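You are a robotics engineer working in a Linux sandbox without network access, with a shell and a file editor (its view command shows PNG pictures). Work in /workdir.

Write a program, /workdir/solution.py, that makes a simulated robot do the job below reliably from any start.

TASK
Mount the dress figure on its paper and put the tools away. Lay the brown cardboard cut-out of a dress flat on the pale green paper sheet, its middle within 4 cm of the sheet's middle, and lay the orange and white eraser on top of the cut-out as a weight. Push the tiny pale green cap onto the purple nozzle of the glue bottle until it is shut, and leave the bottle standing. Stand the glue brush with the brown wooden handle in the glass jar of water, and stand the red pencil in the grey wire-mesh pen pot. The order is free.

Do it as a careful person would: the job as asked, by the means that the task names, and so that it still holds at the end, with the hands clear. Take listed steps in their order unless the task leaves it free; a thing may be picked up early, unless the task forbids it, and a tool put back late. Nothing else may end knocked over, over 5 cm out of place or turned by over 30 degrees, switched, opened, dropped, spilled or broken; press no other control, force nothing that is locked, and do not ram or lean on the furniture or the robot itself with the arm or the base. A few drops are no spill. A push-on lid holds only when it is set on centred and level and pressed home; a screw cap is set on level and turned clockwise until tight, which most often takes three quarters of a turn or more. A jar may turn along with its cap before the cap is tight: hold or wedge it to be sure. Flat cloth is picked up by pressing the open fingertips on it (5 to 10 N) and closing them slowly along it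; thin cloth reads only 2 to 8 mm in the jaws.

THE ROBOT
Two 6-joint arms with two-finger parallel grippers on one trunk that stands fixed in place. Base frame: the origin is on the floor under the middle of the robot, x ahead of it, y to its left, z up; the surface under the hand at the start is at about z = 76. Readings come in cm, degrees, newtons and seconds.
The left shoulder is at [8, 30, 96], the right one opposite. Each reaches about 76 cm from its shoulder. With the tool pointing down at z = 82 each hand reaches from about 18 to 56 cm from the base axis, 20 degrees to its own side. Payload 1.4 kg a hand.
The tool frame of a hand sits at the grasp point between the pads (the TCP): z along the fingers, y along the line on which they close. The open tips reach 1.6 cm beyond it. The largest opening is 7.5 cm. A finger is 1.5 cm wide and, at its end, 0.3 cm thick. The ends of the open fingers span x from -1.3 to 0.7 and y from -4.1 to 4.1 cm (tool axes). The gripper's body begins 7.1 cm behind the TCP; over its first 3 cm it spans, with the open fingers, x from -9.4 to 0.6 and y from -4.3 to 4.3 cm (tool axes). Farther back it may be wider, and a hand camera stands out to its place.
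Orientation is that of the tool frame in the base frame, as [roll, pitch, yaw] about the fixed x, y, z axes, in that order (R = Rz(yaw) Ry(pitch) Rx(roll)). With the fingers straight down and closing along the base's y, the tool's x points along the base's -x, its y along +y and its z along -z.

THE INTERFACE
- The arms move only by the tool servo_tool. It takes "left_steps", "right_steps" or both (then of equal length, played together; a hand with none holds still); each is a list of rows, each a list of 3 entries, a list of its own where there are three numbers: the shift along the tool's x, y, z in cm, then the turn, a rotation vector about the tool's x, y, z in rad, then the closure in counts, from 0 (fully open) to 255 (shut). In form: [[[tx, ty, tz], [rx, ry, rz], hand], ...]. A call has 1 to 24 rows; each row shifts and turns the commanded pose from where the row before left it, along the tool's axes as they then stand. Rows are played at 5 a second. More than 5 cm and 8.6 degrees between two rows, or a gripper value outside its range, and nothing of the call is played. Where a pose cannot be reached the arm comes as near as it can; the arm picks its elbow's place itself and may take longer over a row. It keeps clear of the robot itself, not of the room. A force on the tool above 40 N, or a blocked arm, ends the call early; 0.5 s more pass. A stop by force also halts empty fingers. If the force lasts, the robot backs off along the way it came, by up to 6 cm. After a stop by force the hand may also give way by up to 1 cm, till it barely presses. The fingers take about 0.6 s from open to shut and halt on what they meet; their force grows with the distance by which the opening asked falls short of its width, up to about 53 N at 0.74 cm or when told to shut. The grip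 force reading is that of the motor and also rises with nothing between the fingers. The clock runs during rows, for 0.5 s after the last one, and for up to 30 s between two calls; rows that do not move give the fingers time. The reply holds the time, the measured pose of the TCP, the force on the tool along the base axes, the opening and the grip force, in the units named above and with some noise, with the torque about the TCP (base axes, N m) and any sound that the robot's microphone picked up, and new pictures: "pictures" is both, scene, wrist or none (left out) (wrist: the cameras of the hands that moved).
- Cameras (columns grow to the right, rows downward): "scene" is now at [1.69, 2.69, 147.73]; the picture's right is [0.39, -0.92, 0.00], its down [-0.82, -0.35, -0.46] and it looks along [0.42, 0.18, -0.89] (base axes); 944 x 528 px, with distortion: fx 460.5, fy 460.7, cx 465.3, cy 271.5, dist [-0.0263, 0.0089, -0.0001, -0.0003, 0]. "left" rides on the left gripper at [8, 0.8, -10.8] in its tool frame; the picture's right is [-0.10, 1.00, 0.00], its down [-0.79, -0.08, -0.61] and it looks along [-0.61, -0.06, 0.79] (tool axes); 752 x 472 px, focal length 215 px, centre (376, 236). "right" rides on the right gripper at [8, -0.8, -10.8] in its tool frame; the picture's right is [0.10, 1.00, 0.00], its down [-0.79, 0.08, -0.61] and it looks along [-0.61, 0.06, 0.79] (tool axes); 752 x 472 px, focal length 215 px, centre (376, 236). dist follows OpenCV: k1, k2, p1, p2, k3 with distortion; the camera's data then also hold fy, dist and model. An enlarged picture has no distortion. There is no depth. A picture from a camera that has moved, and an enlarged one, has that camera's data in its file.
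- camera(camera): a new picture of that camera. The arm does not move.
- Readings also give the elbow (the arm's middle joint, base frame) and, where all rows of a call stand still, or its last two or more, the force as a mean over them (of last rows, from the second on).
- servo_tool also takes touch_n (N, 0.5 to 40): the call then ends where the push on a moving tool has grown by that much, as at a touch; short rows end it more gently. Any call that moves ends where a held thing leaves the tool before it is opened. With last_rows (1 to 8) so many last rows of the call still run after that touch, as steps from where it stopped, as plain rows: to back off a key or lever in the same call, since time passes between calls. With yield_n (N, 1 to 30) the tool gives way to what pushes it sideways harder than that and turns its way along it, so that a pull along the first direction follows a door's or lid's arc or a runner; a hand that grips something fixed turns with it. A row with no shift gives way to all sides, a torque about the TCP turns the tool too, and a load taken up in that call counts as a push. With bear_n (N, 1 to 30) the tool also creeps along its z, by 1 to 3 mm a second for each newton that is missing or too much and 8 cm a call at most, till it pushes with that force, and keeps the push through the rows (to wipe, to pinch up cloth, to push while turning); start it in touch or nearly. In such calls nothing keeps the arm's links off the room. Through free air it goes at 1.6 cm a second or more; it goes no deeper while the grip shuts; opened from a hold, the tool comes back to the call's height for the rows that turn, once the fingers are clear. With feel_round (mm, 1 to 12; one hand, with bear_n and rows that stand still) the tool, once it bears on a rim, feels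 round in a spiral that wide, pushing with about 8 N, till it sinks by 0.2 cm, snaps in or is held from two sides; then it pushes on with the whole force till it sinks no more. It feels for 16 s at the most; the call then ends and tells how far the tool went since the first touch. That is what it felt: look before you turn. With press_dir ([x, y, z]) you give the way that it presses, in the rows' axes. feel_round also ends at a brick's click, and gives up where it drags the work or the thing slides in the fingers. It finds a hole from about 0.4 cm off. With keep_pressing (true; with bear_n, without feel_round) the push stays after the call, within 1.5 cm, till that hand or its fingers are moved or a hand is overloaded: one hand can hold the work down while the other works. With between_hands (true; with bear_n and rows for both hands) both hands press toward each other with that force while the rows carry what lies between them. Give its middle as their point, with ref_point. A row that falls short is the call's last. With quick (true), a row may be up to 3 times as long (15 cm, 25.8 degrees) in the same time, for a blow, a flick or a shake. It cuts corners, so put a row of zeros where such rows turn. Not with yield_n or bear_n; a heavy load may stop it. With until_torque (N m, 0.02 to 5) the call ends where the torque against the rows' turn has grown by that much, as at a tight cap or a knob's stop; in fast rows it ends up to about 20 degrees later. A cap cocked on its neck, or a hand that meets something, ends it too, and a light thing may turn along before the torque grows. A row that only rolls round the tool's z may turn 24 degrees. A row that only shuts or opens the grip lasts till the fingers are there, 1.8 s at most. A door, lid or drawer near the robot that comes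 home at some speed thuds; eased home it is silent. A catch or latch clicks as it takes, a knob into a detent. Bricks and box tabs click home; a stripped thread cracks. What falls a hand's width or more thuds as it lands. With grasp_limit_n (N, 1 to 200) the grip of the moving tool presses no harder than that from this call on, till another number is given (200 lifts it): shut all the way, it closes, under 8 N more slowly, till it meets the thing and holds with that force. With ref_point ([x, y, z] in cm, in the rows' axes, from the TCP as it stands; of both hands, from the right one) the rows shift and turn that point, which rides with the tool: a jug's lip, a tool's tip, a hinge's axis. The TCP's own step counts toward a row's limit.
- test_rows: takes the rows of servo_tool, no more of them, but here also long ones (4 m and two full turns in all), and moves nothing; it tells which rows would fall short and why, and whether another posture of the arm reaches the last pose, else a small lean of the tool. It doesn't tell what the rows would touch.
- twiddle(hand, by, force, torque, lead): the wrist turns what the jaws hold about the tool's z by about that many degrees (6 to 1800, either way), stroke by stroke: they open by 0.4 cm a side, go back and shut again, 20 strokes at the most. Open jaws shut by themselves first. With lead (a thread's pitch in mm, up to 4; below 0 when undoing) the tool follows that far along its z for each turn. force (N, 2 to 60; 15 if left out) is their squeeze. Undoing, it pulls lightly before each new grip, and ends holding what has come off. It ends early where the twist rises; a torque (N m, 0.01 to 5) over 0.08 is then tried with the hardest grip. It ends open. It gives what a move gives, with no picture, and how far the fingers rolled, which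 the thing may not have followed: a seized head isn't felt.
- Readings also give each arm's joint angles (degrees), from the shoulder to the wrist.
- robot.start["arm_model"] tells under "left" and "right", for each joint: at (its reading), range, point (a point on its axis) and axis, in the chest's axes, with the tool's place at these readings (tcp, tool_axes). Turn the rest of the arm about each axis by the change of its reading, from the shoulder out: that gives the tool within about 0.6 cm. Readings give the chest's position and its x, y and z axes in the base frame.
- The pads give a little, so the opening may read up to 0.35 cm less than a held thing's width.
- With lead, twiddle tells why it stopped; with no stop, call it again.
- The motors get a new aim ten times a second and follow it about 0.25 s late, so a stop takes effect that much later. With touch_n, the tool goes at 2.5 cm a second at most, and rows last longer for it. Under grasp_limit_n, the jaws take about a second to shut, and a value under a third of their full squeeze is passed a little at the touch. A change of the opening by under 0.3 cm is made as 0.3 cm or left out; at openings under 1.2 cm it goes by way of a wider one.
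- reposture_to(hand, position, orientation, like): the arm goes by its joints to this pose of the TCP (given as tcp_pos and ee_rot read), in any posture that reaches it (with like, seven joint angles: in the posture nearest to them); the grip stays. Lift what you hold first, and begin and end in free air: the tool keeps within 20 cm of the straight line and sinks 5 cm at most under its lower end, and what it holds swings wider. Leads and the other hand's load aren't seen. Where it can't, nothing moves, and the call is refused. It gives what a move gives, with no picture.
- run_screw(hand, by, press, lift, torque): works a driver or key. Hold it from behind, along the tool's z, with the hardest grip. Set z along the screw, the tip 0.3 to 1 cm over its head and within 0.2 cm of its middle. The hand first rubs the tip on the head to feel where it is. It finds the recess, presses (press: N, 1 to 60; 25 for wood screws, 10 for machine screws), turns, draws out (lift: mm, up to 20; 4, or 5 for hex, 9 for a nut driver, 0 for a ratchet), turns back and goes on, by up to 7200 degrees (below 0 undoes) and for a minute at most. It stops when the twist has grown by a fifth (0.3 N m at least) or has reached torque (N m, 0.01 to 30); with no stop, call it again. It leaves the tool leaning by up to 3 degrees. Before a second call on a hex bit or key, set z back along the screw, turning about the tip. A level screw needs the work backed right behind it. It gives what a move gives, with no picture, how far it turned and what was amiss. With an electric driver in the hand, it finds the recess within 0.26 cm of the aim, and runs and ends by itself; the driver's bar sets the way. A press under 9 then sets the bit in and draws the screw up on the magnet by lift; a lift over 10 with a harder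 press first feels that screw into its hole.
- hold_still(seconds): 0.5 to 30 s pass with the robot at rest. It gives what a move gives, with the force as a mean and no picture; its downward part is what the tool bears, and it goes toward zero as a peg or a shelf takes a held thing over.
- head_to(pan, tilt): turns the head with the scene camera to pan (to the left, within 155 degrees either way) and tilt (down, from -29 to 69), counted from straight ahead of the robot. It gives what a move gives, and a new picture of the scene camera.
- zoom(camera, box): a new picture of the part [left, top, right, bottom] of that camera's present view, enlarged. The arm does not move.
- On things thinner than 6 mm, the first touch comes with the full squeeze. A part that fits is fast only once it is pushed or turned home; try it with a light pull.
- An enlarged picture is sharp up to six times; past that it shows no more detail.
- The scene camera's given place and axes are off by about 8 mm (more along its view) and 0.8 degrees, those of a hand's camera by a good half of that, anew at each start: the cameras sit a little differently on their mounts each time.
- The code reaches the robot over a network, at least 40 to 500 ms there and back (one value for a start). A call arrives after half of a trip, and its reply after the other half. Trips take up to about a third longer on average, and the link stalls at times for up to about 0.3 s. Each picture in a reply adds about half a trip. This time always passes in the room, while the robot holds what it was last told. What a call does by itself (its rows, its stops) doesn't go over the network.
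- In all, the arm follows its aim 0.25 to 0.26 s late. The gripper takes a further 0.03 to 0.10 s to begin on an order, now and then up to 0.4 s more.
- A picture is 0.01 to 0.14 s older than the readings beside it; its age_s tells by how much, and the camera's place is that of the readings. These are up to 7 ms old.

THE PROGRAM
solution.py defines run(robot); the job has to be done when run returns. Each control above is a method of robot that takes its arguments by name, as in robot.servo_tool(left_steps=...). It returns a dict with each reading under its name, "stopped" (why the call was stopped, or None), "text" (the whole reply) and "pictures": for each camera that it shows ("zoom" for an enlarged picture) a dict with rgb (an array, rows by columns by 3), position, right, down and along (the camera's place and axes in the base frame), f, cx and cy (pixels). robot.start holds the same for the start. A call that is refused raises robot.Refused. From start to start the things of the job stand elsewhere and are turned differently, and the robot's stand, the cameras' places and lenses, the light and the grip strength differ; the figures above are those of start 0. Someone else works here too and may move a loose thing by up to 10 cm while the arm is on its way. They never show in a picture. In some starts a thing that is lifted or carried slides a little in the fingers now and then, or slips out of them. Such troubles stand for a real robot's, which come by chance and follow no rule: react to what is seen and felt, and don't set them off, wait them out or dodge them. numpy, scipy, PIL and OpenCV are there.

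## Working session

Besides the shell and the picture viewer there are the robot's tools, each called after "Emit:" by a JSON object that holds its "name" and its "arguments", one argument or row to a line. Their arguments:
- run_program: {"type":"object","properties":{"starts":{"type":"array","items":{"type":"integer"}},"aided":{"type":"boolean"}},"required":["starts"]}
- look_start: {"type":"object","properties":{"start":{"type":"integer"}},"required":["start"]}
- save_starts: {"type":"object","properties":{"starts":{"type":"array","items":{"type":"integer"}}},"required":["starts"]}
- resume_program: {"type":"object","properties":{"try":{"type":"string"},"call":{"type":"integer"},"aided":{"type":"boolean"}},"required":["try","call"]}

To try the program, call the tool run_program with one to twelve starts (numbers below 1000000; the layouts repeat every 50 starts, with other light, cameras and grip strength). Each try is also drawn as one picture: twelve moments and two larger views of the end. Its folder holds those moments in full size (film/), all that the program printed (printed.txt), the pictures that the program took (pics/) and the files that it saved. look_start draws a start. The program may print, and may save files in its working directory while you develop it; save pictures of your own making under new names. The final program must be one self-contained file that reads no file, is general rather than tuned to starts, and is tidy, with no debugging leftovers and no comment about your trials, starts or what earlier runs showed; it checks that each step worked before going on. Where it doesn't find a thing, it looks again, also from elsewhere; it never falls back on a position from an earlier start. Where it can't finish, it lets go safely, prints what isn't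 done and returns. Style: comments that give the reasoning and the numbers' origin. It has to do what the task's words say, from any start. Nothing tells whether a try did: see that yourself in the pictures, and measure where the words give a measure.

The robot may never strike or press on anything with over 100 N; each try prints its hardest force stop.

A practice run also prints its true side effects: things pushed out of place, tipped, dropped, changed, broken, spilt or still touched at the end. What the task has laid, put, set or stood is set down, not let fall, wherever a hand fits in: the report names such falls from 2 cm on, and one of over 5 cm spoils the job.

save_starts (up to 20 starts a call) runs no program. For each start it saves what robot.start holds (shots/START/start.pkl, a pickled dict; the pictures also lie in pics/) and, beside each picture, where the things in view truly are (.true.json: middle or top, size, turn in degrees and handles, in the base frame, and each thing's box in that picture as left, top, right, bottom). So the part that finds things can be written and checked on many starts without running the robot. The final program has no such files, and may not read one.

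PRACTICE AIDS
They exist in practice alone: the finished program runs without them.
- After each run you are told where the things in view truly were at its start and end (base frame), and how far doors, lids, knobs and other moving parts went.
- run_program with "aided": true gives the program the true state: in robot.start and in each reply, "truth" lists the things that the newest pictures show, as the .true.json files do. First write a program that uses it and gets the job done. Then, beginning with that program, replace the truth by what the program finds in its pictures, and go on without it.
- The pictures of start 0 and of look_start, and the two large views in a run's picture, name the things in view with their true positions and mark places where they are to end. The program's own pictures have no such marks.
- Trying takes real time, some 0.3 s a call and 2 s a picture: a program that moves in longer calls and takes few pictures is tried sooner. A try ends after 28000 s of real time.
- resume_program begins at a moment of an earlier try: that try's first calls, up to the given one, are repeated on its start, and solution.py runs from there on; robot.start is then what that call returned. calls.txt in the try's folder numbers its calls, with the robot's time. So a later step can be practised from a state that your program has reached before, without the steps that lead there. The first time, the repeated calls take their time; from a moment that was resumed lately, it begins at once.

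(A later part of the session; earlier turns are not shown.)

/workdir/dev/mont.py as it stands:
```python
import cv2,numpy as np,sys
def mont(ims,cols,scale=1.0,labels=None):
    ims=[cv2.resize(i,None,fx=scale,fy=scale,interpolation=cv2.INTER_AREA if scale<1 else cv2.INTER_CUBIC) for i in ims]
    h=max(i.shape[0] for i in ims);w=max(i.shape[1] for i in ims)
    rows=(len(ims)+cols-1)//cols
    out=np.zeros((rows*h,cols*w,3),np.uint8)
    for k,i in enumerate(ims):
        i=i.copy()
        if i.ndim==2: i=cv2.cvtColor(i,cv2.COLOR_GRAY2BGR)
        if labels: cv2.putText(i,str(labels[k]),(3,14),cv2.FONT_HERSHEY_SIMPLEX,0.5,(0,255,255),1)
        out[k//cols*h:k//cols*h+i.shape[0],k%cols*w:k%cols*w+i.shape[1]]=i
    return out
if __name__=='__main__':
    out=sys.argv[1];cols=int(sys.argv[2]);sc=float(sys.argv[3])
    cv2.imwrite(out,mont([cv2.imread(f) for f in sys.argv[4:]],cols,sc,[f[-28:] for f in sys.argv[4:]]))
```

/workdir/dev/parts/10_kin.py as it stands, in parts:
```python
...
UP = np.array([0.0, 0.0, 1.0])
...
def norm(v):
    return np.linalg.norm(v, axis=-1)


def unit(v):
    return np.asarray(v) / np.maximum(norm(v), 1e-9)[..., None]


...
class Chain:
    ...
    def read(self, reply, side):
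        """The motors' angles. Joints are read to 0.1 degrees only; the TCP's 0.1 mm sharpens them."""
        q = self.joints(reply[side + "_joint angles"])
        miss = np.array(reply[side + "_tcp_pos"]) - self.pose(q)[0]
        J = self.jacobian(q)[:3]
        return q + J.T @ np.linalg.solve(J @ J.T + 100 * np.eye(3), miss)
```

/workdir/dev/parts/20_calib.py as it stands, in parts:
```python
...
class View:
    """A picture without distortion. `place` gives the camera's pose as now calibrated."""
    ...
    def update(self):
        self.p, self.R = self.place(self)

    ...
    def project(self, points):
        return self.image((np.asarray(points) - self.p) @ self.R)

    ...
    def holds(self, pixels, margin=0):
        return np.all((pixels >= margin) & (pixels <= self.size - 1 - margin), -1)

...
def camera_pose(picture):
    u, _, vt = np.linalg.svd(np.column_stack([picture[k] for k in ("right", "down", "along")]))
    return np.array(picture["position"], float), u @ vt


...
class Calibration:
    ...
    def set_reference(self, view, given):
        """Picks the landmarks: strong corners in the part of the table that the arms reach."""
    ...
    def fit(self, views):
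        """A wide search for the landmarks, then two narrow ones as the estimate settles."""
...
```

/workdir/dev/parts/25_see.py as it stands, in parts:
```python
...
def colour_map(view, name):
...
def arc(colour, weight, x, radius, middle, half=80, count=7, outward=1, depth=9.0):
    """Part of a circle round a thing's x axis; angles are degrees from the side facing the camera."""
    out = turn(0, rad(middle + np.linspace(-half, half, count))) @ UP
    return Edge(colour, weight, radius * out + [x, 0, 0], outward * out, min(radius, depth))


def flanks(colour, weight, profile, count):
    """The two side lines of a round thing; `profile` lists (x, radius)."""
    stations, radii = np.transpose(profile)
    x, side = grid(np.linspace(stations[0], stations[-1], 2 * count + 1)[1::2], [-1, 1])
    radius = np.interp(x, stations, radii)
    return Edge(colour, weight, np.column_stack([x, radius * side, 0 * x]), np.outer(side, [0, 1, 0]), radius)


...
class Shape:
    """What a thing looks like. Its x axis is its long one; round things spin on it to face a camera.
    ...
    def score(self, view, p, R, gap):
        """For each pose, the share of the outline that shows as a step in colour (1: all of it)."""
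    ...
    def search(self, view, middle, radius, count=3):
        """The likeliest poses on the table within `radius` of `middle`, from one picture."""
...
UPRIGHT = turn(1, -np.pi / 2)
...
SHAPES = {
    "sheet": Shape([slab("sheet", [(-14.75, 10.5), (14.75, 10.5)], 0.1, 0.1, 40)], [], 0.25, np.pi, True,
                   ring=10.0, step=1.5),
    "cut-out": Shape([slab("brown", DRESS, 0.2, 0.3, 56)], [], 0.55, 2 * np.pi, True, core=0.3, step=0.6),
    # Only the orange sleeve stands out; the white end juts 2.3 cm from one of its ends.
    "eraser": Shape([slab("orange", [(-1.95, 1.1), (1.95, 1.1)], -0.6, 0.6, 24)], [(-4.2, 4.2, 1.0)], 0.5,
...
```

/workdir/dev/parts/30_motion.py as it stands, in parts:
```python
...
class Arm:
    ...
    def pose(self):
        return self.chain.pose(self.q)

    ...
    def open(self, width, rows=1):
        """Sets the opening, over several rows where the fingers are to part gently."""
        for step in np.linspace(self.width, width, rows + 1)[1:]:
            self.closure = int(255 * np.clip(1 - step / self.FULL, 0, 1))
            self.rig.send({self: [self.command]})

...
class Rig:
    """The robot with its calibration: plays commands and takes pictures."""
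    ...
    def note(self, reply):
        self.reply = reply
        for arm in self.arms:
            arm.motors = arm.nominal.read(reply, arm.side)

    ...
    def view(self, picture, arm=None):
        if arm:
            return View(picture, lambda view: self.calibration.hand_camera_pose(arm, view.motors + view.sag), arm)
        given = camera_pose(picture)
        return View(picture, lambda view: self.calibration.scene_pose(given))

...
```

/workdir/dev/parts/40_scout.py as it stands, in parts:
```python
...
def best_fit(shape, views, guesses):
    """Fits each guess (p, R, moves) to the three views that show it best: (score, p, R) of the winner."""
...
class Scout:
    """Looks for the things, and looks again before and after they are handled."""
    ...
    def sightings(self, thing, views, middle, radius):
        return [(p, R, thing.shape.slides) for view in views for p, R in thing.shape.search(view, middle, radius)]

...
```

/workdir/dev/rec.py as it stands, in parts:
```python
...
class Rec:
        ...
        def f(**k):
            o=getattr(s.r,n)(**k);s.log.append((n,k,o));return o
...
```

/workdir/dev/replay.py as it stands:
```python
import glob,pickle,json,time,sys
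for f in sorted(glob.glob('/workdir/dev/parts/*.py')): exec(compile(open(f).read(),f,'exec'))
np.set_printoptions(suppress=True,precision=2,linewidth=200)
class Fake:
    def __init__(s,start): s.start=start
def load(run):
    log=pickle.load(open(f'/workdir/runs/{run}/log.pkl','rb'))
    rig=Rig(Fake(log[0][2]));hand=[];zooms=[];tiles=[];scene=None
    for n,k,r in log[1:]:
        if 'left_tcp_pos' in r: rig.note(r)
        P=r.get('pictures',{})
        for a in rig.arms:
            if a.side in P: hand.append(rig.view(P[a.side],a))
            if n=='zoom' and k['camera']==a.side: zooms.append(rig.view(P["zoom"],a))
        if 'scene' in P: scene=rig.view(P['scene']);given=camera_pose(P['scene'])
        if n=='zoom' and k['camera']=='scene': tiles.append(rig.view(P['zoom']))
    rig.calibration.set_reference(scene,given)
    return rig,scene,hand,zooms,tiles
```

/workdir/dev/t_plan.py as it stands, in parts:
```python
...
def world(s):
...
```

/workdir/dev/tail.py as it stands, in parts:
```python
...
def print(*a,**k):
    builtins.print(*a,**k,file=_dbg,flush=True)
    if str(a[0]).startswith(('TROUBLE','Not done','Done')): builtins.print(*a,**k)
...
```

```bash
cd /workdir
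cat > dev/full.py <<'E'
exec(open('/workdir/dev/t_plan.py').read().split("if __name__")[0])
from mont import mont
import os
def full(run):
    """calibrated rig + list of (index, kind, view, arm motors, truth dict)"""
    run=glob.glob(f'/workdir/runs/{run}*')[0];log=pickle.load(open(run+'/log.pkl','rb'))
    rig=Rig(Fake(log[0][2]));hand=[];out=[];cal=False
    for i,(n,k,r) in enumerate(log[1:],1):
        if 'left_tcp_pos' in r: rig.note(r)
        P=r.get('pictures',{});T={t['name']:t for t in r.get('truth',[])}
        for c,pic in P.items():
            cam=k['camera'] if c=='zoom' else c;arm={a.side:a for a in rig.arms}.get(cam)
            v=rig.view(pic,arm)
            if not cal and arm: hand.append(v)
            if not cal and not arm:
                rig.calibration.set_reference(v,camera_pose(pic));rig.calibration.fit(hand);cal=True
            out.append((i,('z' if c=='zoom' else '')+cam,v,[a.motors for a in rig.arms],T))
    return rig,out,log
def overlay(v,shape,p,R,im=None,col=(0,255,255)):
    im=v.rgb[...,::-1].copy() if im is None else im
    if not shape.flat:
        side=unit(np.cross(v.p-p,R[:,0]));R=np.stack([R[:,0],side,np.cross(R[:,0],side)],-1)
    for e in shape.edges:
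        for q in v.project(p+e.points@R.T): cv2.circle(im,(int(q[0]*8),int(q[1]*8)),14,col,-1,cv2.LINE_AA,3)
    return im
def crop(im,c,h,size=300):
    M=np.array([[size/2/h,0,size/2-c[0]*size/2/h],[0,size/2/h,size/2-c[1]*size/2/h]]);return cv2.warpAffine(im,M,(size,size),flags=cv2.INTER_CUBIC)
E
cat > /tmp/j.py <<'E'
exec(open('/workdir/dev/full.py').read())
ims=[[],[],[]]
for s in (53,59,62,69,87,99):
    rig,scene,hand,z,tiles=load(f'009_start{s}');rig.calibration.fit(hand);W=world(s%50);sc=Scout(rig)
    _,p,R=best_fit(W['cut-out'].shape,[scene]+hand,sc.sightings(W['cut-out'],[scene],*sc.AREA));sh=p-W['cut-out'].p
    for k,n in enumerate(('jar','pot','bottle')):
        t=W[n];p=t.p+sh;v=min(tiles,key=lambda v:norm((v.project(p+5*UP)-v.size/2)/v.size))
        ims[k].append(crop(overlay(v,t.shape,p,t.R),v.project(p+5*UP),v.f[0]*7.5/norm(p-v.p),320))
cv2.imwrite('/tmp/m.png',mont(sum(ims,[]),6))
E
python3 /tmp/j.py
```

```text
(no output)
```

View /tmp/m.png

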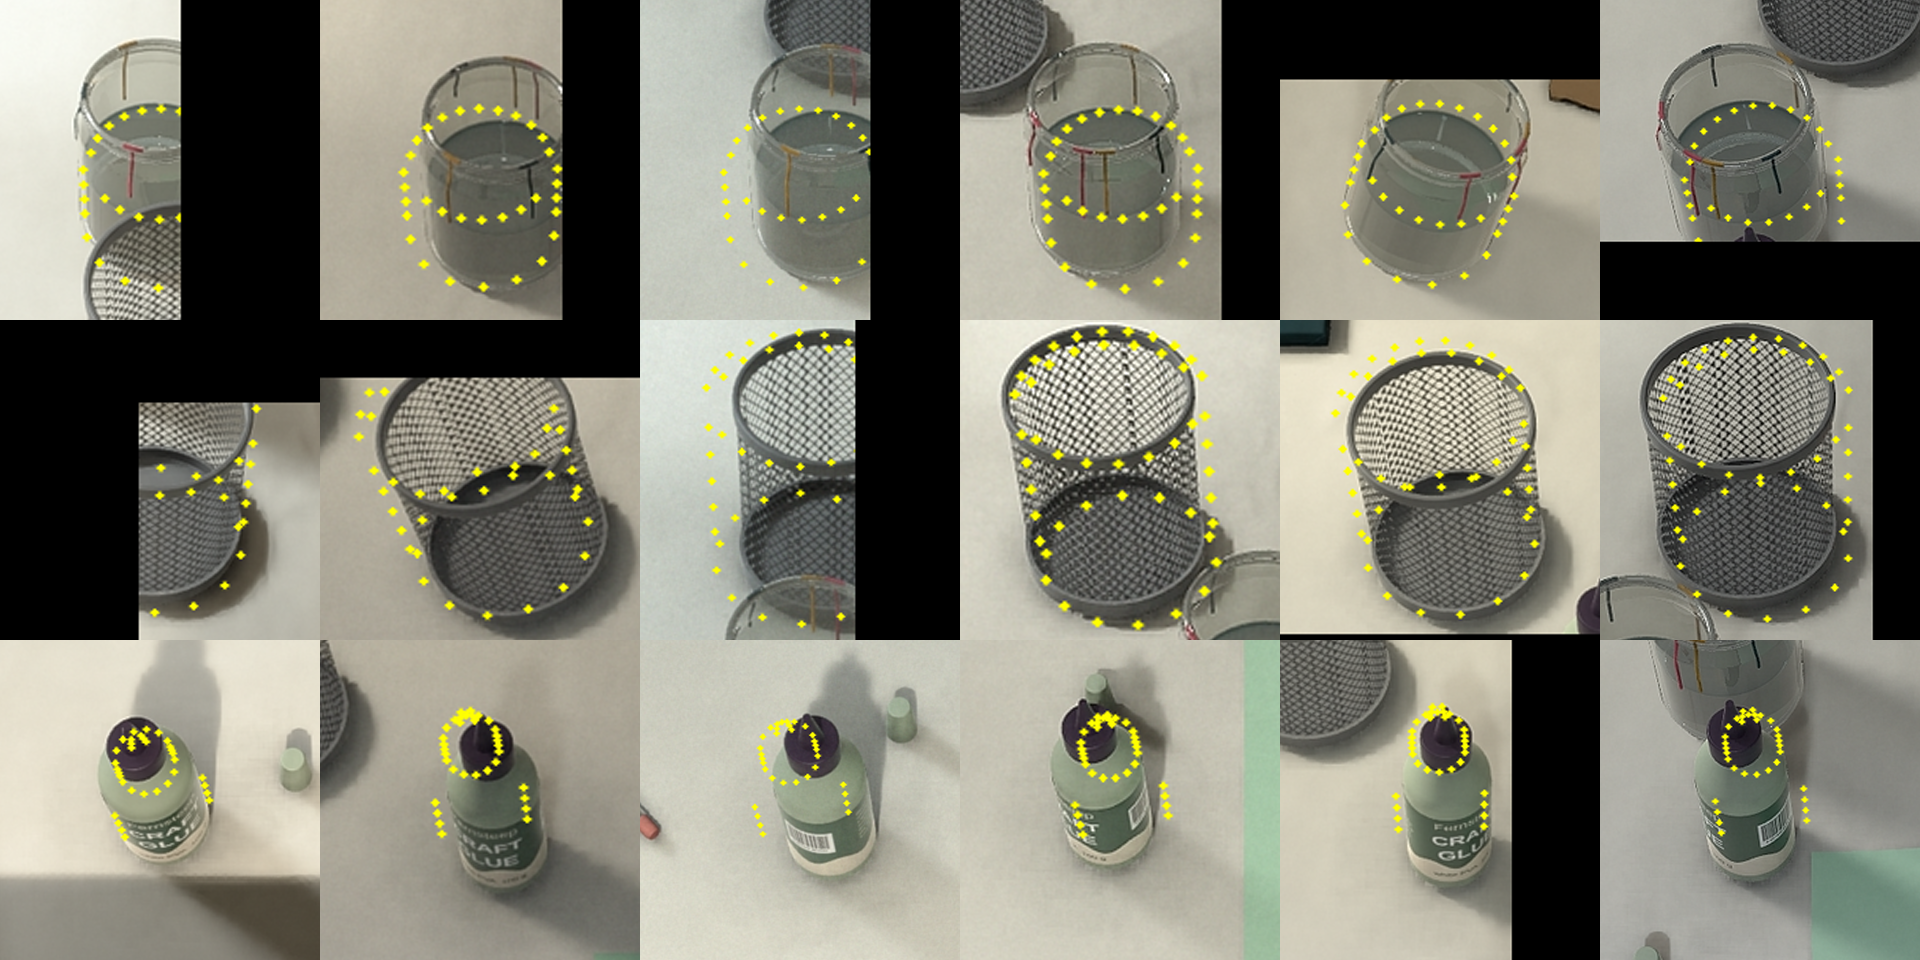

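```bash
cd /workdir; cat > /tmp/j.py <<'E'
exec(open('/workdir/dev/full.py').read())
D=[]
for run in [f'009_start{s}' for s in (53,59,62,69,79,87,95,99)]+[f'014_start{s}' for s in (101,105,106,107,108,109,110,111)]:
    rig,out,log=full(run);s=int(run.split('start')[1]);W=world(s%50);sc=Scout(rig)
    V=[o[2] for o in out[:11]];scene=V[10];sh=[];X=[]
    for n in('cut-out','cap','pencil'):
        t=W[n]
        if t.p is None: continue
        c,p,R=best_fit(t.shape,V,sc.sightings(t,[scene],t.p,4))
        if c>.7 and n!='pencil': sh.append(p-t.p);X.append(t.p)
    for v in V: v.place=None;v.arm=bool(v.arm);v.maps={}
    D.append((s,V,{n:W[n].p+np.mean(sh,0) for n in('jar','pot','bottle')}))
pickle.dump([(s,[vars(v) for v in V],P) for s,V,P in D],open('/tmp/D.pkl','wb'))
E
python3 /tmp/j.py; cat > /tmp/k.py <<'E'
exec(open('/workdir/dev/full.py').read())
def mk(d): v=View.__new__(View);v.__dict__.update(d);return v
D=[(s,[mk(d) for d in V],P) for s,V,P in pickle.load(open('/tmp/D.pkl','rb'))]
# mean step response of circles (z, r) for near / far arcs and flanks
for n,col,zs,rs in (('jar','grey',np.arange(-.4,9.5,.2),np.arange(2.5,3.9,.1)),('pot','grey',np.arange(-.4,10.5,.2),np.arange(3.2,4.4,.1)),('bottle','purple',np.arange(8.6,11.2,.1),np.arange(.8,1.4,.05))):
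    ims=[]
    for mid in (0,180):
        M=np.zeros((len(zs),len(rs)))
        for s,V,P in D:
            for v in V[10:]+[v for v in V[:10] if v.holds(v.project(P[n]+5*UP),40) and v.project(P[n]+5*UP)[1]<190 and norm(v.p-P[n])<55][:2]:
                for j,r in enumerate(rs):
                    sh=Shape([arc(col,1,0,r,mid,85,11)],[],0)
                    M[:,j]+=sh.score(v,P[n]+zs[:,None]*UP,UPRIGHT,.15 if n!='bottle' else .08)*(2 if not v.arm else 1)
        M/=len(D)*4
        pk=[(round(zs[i],2),round(rs[j],2),round(M[i,j],2)) for i,j in np.argwhere((np.abs(M)==ndimage.maximum_filter(np.abs(M),3))&(np.abs(M)>.08))]
        print(n,mid,[tuple(map(float,p)) for p in pk])
E
python3 /tmp/k.py
```

```text
jar 0 [(-0.4, 3.0, 0.26), (0.6, 3.1, 0.3), (2.8, 3.1, 0.17), (4.4, 3.2, 0.31), (7.0, 3.5, 0.25), (8.6, 2.9, -0.13), (8.6, 3.3, 0.22), (9.2, 3.4, 0.12)]
jar 180 [(-0.2, 3.1, 0.14), (0.8, 3.2, 0.14), (1.4, 3.1, 0.14), (2.4, 3.6, 0.12), (2.6, 3.4, 0.12), (4.4, 3.2, 0.43), (6.4, 3.5, 0.1), (7.2, 3.5, 0.1), (8.4, 2.9, -0.22), (8.6, 3.4, 0.37), (8.8, 3.2, 0.37)]
pot 0 [(0.0, 3.3, -0.14), (0.2, 4.3, 0.39), (1.2, 3.8, 0.27), (1.4, 3.2, -0.13), (2.8, 4.1, 0.19), (3.2, 4.1, 0.2), (4.0, 4.1, 0.21), (5.8, 4.1, 0.23), (6.2, 4.1, 0.22), (7.0, 4.1, 0.21), (7.8, 4.0, 0.22), (9.2, 4.1, 0.32), (9.4, 3.6, -0.37)]
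pot 180 [(0.6, 3.2, -0.26), (0.6, 4.3, 0.48), (0.8, 4.1, 0.5), (2.8, 4.3, 0.18), (4.2, 4.2, 0.16), (4.8, 4.2, 0.15), (5.4, 4.2, 0.14), (6.2, 4.3, 0.13), (6.8, 4.3, 0.13), (9.0, 3.8, -0.38), (9.4, 4.3, 0.51), (9.6, 4.1, 0.52)]
bottle 0 [(9.5, 0.8, 0.35), (10.5, 0.95, 0.34)]
bottle 180 [(10.7, 0.95, 0.32)]
```

```bash
cd /workdir; cat > /tmp/k.py <<'E'
exec(open('/workdir/dev/full.py').read())
def mk(d): v=View.__new__(View);v.__dict__.update(d);return v
D=[(s,[mk(d) for d in V],P) for s,V,P in pickle.load(open('/tmp/D.pkl','rb'))]
jar2=Shape([arc("grey", 1.5, 4.4, 3.2, 180, count=11), arc("grey", 0.7, 4.4, 3.2, 0, 50),
  flanks("grey", 0.7, [(0.6, 3.3), (4.4, 3.3)], 4), arc("grey", 0.7, 0.4, 3.2, 0),
  arc("grey", 1, 8.7, 3.3, 180, count=11, depth=0.2), arc("grey", 0.7, 8.5, 2.9, 180, 60, outward=-1, depth=0.2)],
  [(0, 8.8, 3.5)], 0.52, rest=UPRIGHT, core=4.4, step=0.4)
pot2=Shape([arc("grey", 1, 0.8, 4.1, 180), arc("grey", 1, 0.1, 4.15, 0), flanks("grey", 1, [(1, 4.1), (9, 4.1)], 5),
  arc("grey", 1, 9.6, 4.15, 180, count=11, depth=0.2), arc("grey", 1, 9.0, 3.8, 180, 60, outward=-1, depth=0.2),
  arc("grey", 1, 9.4, 3.65, 0, 60, outward=-1, depth=0.2)], [(0, 9.8, 4.0)], 0.4, rest=UPRIGHT, core=0.5, step=0.4)
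for n,sh in (('jar',SHAPES['jar']),('jar',jar2),('pot',SHAPES['pot']),('pot',pot2)):
  for use in (slice(10,11),slice(0,11)):
    o=[]
    for s,V,P in D:
        G=[(p,R,sh.slides) for p,R in sh.search(V[10],*Scout.AREA,count=5)]
        t=best_fit(sh,V[use],[(P[n],UPRIGHT,sh.slides)]);f=best_fit(sh,V[use],[g for g in G if norm(g[0]-P[n])>3.5])
        o.append([t[0],f[0],*(t[1]-P[n])[:2],any(norm(g[0]-P[n])<1.5 for g in G[:3])])
    o=np.array(o);print(n,use.start,'true',np.sort(o[:,0])[[0,1,2,8]],'false',np.sort(o[:,1])[[-1,-2,-3,8]],'margin',np.sort(o[:,0]-o[:,1])[:3],'err',o[:,2:4].mean(0),o[:,2:4].std(0),o[:,4].sum())
E
python3 /tmp/k.py
```

```text
Traceback (most recent call last):
  File "/tmp/k.py", line 17, in <module>
    o.append([t[0],f[0],*(t[1]-P[n])[:2],any(norm(g[0]-P[n])<1.5 for g in G[:3])])
                          ~~~~^~~~~
TypeError: unsupported operand type(s) for -: 'NoneType' and 'float'
```

```bash
cd /workdir; sed -i 's/\*(t\[1\]-P\[n\])\[:2\]/*((t[1] if t[1] is not None else P[n])-P[n])[:2]/' /tmp/k.py; python3 /tmp/k.py
```

```text
jar 10 true [0.   0.04 0.06 0.52] false [0.67 0.63 0.62 0.55] margin [-0.53 -0.48 -0.45] err [-0.12  0.06] [0.28 0.51] 7.0
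jar 0 true [0.47 0.52 0.55 0.61] false [0.52 0.43 0.42 0.41] margin [0.09 0.12 0.13] err [-0.19 -0.06] [0.16 0.24] 7.0
jar 10 true [0.05 0.08 0.1  0.58] false [0.48 0.47 0.47 0.41] margin [-0.41 -0.4  -0.32] err [-0.18 -0.04] [0.58 0.55] 9.0
jar 0 true [0.53 0.55 0.55 0.65] false [0.34 0.33 0.32 0.27] margin [0.2  0.25 0.25] err [ 0.04 -0.03] [0.12 0.13] 9.0
pot 10 true [0.14 0.19 0.29 0.59] false [0.41 0.39 0.37 0.36] margin [-0.24 -0.14 -0.03] err [ 0.02 -0.31] [0.31 0.37] 13.0
pot 0 true [0.58 0.59 0.61 0.65] false [0.28 0.26 0.26 0.21] margin [0.29 0.35 0.4 ] err [-0.05  0.03] [0.13 0.13] 13.0
pot 10 true [0.11 0.17 0.27 0.75] false [0.39 0.37 0.37 0.35] margin [-0.25 -0.17 -0.06] err [ 0.07 -0.15] [0.17 0.29] 13.0
pot 0 true [0.72 0.73 0.78 0.81] false [0.29 0.27 0.27 0.23] margin [0.45 0.46 0.51] err [ 0.08 -0.03] [0.11 0.11] 13.0
```

```bash
cd /workdir; sed -i '/^for n,sh in/,$d' /tmp/k.py; cat >> /tmp/k.py <<'E'
ims=[]
for s,V,P in D:
    v=V[10];c=v.project(P['jar']+4*UP);sc=jar2.score(v,P['jar'],UPRIGHT,.4)[0]
    ims.append(np.hstack([crop(v.rgb[...,::-1],c,60,230),crop(cv2.cvtColor((colour_map(v,'grey')*255).astype(np.uint8),cv2.COLOR_GRAY2BGR),c,60,230)]));print(s,round(sc,2),v.rgb.shape,end='; ')
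cv2.imwrite('/tmp/m.png',mont(ims,4))
E
python3 /tmp/k.py
```

```text
53 0.59 (528, 944, 3); 59 0.63 (528, 944, 3); 62 0.4 (528, 944, 3); 69 0.55 (528, 944, 3); 79 0.66 (528, 944, 3); 87 0.63 (528, 944, 3); 95 0.57 (528, 944, 3); 99 0.56 (528, 944, 3); 101 0.24 (472, 752, 3); 105 0.6 (472, 752, 3); 106 0.12 (472, 752, 3); 107 0.25 (472, 752, 3); 108 -0.15 (472, 752, 3); 109 0.11 (472, 752, 3); 110 -0.13 (472, 752, 3); 111 -0.03 (472, 752, 3); 
```

View /tmp/m.png

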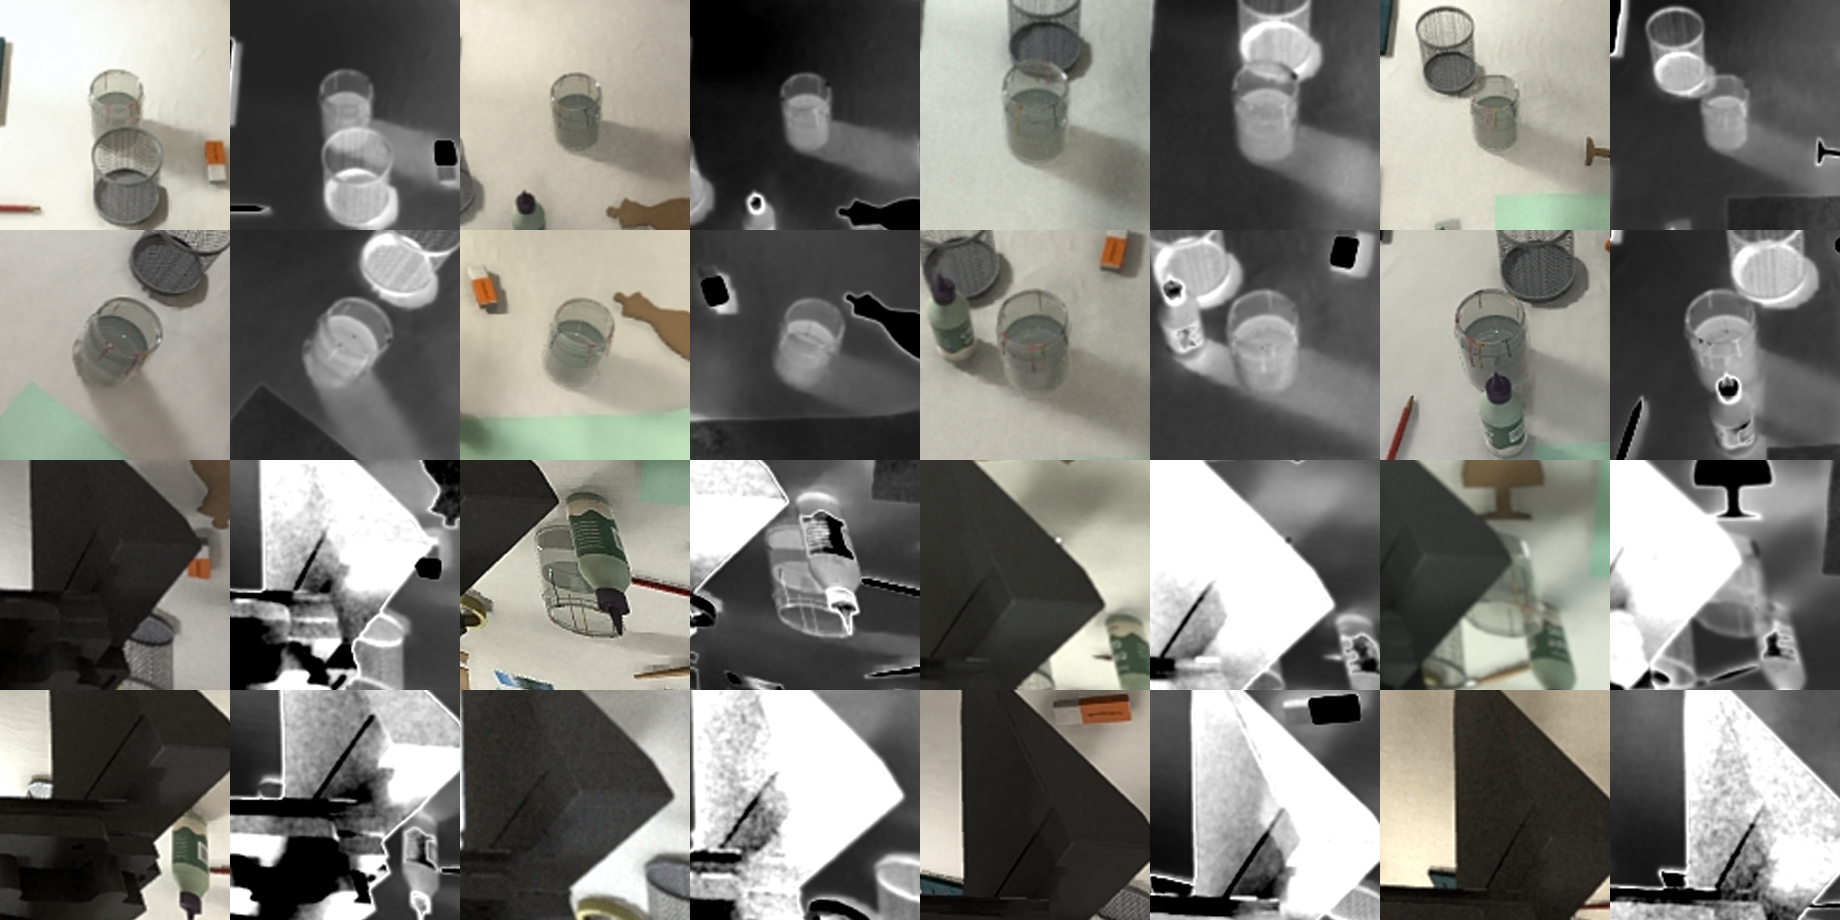

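```bash
cd /workdir; sed -i 's/V=\[o\[2\] for o in out\[:11\]\]/k=[o[1] for o in out].index("scene");V=[o[2] for o in out[k-10:k+1]]/' /tmp/j.py; python3 /tmp/j.py; sed -i '/^ims=\[\]/,$d' /tmp/k.py; cat >> /tmp/k.py <<'E'
for n,sh in (('jar',jar2),('pot',pot2)):
  for use in (slice(10,11),slice(0,11)):
    o=[]
    for s,V,P in D:
        G=[(p,R,sh.slides) for p,R in sh.search(V[10],*Scout.AREA,count=5)]
        t=best_fit(sh,V[use],[(P[n],UPRIGHT,sh.slides)]);f=best_fit(sh,V[use],[g for g in G if norm(g[0]-P[n])>3.5])
        o.append([t[0],f[0],*(t[1]-P[n])[:2],any(norm(g[0]-P[n])<1.5 for g in G[:3])])
    o=np.array(o);print(n,use.start,'true',np.sort(o[:,0])[[0,1,2,8]],'false',np.sort(o[:,1])[[-1,-2,-3,8]],'margin',np.sort(o[:,0]-o[:,1])[:3],'err',o[:,2:4].mean(0),o[:,2:4].std(0),o[:,4].sum())
E
python3 /tmp/k.py
cat > /tmp/c.py <<'E'
exec(open('/workdir/dev/full.py').read())
import re
C=[]
for run in ['013']+[f'014_start{s}' for s in (101,105,106,107,108,109,110,111)]:
    rig,out,log=full(run)
    l=[l for l in open(glob.glob(f'/workdir/runs/{run}*')[0]+('/printed.txt' if run=='013' else '/debug.txt')) if ' over cap' in l][0]
    bel,bot=[np.array(x.split(),float) for x in re.search(r'bel\[(.*?)\] \[(.*?)\]',l).groups()]
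    i,k,v,m,T=[o for o in out if o[1] in('zleft','zright')][0];arm=v.arm;P,R=arm.chain.pose(v.motors+arm.offset)
    T={t['name']:t for t in log[i-3][2]['truth']}|T
    true=np.array(T['glue bottle cap']['centre'])-T['glue bottle']['centre']+[0,0,6.4-1.15]
    v.place=v.arm=None;C.append((vars(v),bel,bot,P,R,true))
pickle.dump(C,open('/tmp/C.pkl','wb'))
E
python3 /tmp/c.py; cat > /tmp/c2.py <<'E'
exec(open('/workdir/dev/full.py').read())
def mk(d): v=View.__new__(View);v.__dict__.update(d);return v
ims=[];E=[];cap=SHAPES['cap'];bot=SHAPES['bottle']
for d,bel,b,P,R,true in pickle.load(open('/tmp/C.pkl','rb')):
    v=mk(d);e=[(bel-b-true)@R]
    for moves in ([np.r_[R[:,0],0,0,0]],[np.r_[R[:,0],0,0,0],np.r_[R[:,1],0,0,0]],[np.r_[a,0,0,0] for a in R.T]):
        s,p,Q=best_fit(cap,[v],[(bel,UPRIGHT,np.array(moves))]);e.append((p-b-true)@R)
        if len(moves)==2: im=overlay(v,bot,b,UPRIGHT,overlay(v,cap,p,Q),(0,0,255));ims.append(crop(im,v.project(p-1.2*UP),170,380));sc=s
    print(round(sc,2),*e);E.append(e)
print(np.mean(E,0),np.std(E,0))
cv2.imwrite('/tmp/m.png',mont(ims,5))
E
python3 /tmp/c2.py
```

```text
jar 10 true [0.44 0.5  0.58 0.64] false [0.49 0.48 0.47 0.44] margin [0.01 0.04 0.11] err [ 0. -0.] [0.14 0.12] 16.0
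jar 0 true [0.53 0.53 0.55 0.65] false [0.37 0.34 0.33 0.31] margin [0.2  0.21 0.23] err [ 0.04 -0.06] [0.11 0.12] 16.0
pot 10 true [0.5  0.75 0.75 0.78] false [0.39 0.37 0.37 0.35] margin [0.14 0.4  0.4 ] err [ 0.03 -0.05] [0.12 0.13] 16.0
pot 0 true [0.72 0.73 0.78 0.81] false [0.3  0.29 0.28 0.24] margin [0.45 0.46 0.51] err [ 0.08 -0.07] [0.11 0.1 ] 16.0Traceback (most recent call last):
  File "/tmp/c2.py", line 7, in <module>
    s,p,Q=best_fit(cap,[v],[(bel,UPRIGHT,np.array(moves))]);e.append((p-b-true)@R)
                                                                      ~^~
TypeError: unsupported operand type(s) for -: 'NoneType' and 'float'
```

View /tmp/m.png

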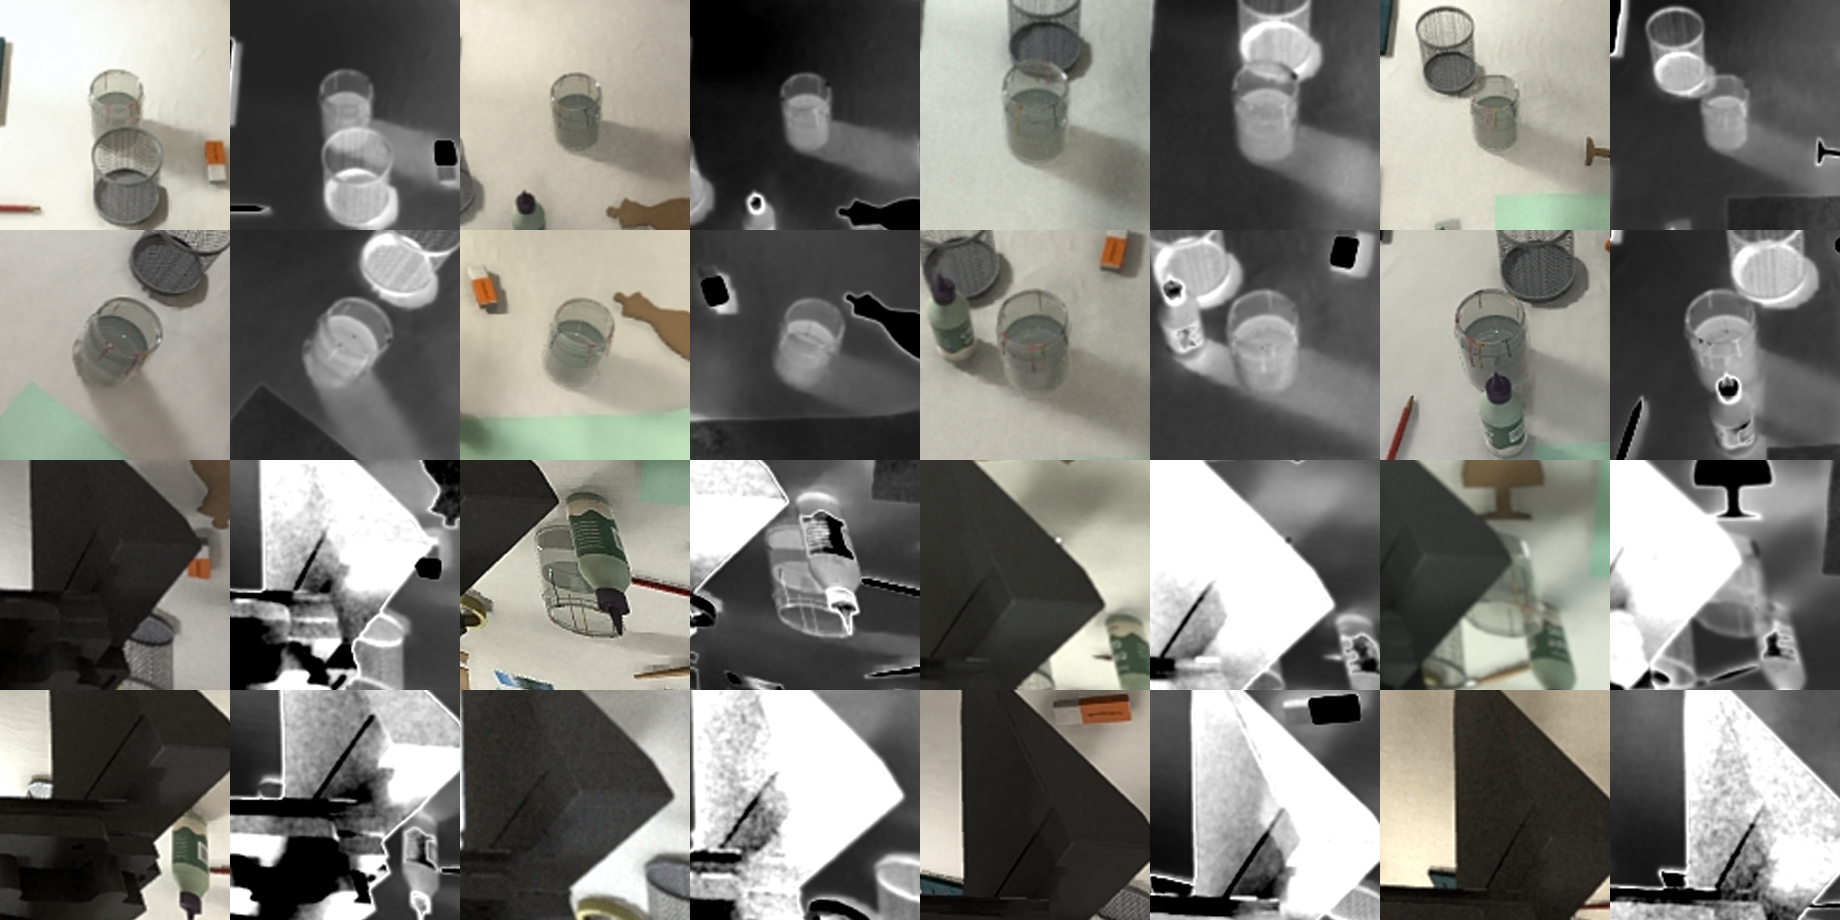

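```bash
cd /workdir; ls dev dev/parts; wc -l dev/parts/*; cat dev/build.sh; cat dev/rec.py; cat dev/tail.py
```

```text
dev:
build.sh
calls.py
col.py
e1.py
e2.py
e3.py
e4.py
e5.py
e6.py
e7.py
errs.py
events.py
fit0.py
full.py
ident.py
kin0.py
lay.py
loc0.py
mont.py
old_calib.py
parts
rec.py
replay.py
shape.py
stat.py
t_kin.py
t_plan.py
t_see.py
tail.py
topmap.py

dev/parts:
10_kin.py
20_calib.py
25_see.py
28_body.py
30_motion.py
35_plan.py
40_scout.py
50_job.py
  145 dev/parts/10_kin.py
  243 dev/parts/20_calib.py
  191 dev/parts/25_see.py
  128 dev/parts/28_body.py
  172 dev/parts/30_motion.py
  156 dev/parts/35_plan.py
   71 dev/parts/40_scout.py
  109 dev/parts/50_job.py
 1215 total
#!/bin/bash
cd /workdir; cat dev/parts/*.py dev/rec.py dev/tail.py > solution.py; python3 -c "import ast;ast.parse(open('solution.py').read())"
import pickle
class Rec:
    def __init__(s,r): s.r=r;s.start=r.start;s.log=[('start',{},r.start)];s.Refused=r.Refused
    def __getattr__(s,n):
        def f(**k):
            o=getattr(s.r,n)(**k);s.log.append((n,k,o));return o
        return f

import time,builtins,traceback
NAME={'sheet':'green paper sheet','cut-out':'cardboard dress cut-out','eraser':'eraser','pencil':'pencil','brush':'glue brush','cap':'glue bottle cap','bottle':'glue bottle','jar':'brush water jar','pot':'pen pot'}
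_dbg=open('debug.txt','w')
def print(*a,**k):
    builtins.print(*a,**k,file=_dbg,flush=True)
    if str(a[0]).startswith(('TROUBLE','Not done','Done')): builtins.print(*a,**k)
def mark(tag,step,arm,p,R,hold=None):
    rob=arm.rig.robot;r=arm.rig.reply
    tr=next((x['truth'] for n,k,x in rob.log[::-1] if 'truth' in x),[])
    t={x['name']:x['centre'] for x in tr}
    pp,RR=arm.pose
    print(f"{len(rob.log)-1} {tag} {step.thing.name} {arm.side[0]} miss{pp-p} tilt{np.degrees(np.arccos(-RR[2,2])):.0f} w{arm.width} true{t.get(NAME[step.thing.name])} tgt{t.get(NAME[step.target.name])} bel{pp+RR@hold[0] if hold else step.thing.p} {step.target.p}")
def run(robot):
    np.set_printoptions(suppress=True,precision=2,linewidth=200)
    robot=Rec(robot)
    try: Job(robot).do()
    except Exception: builtins.print(traceback.format_exc()[-600:])
    finally: pickle.dump(robot.log,open('log.pkl','wb'))
```

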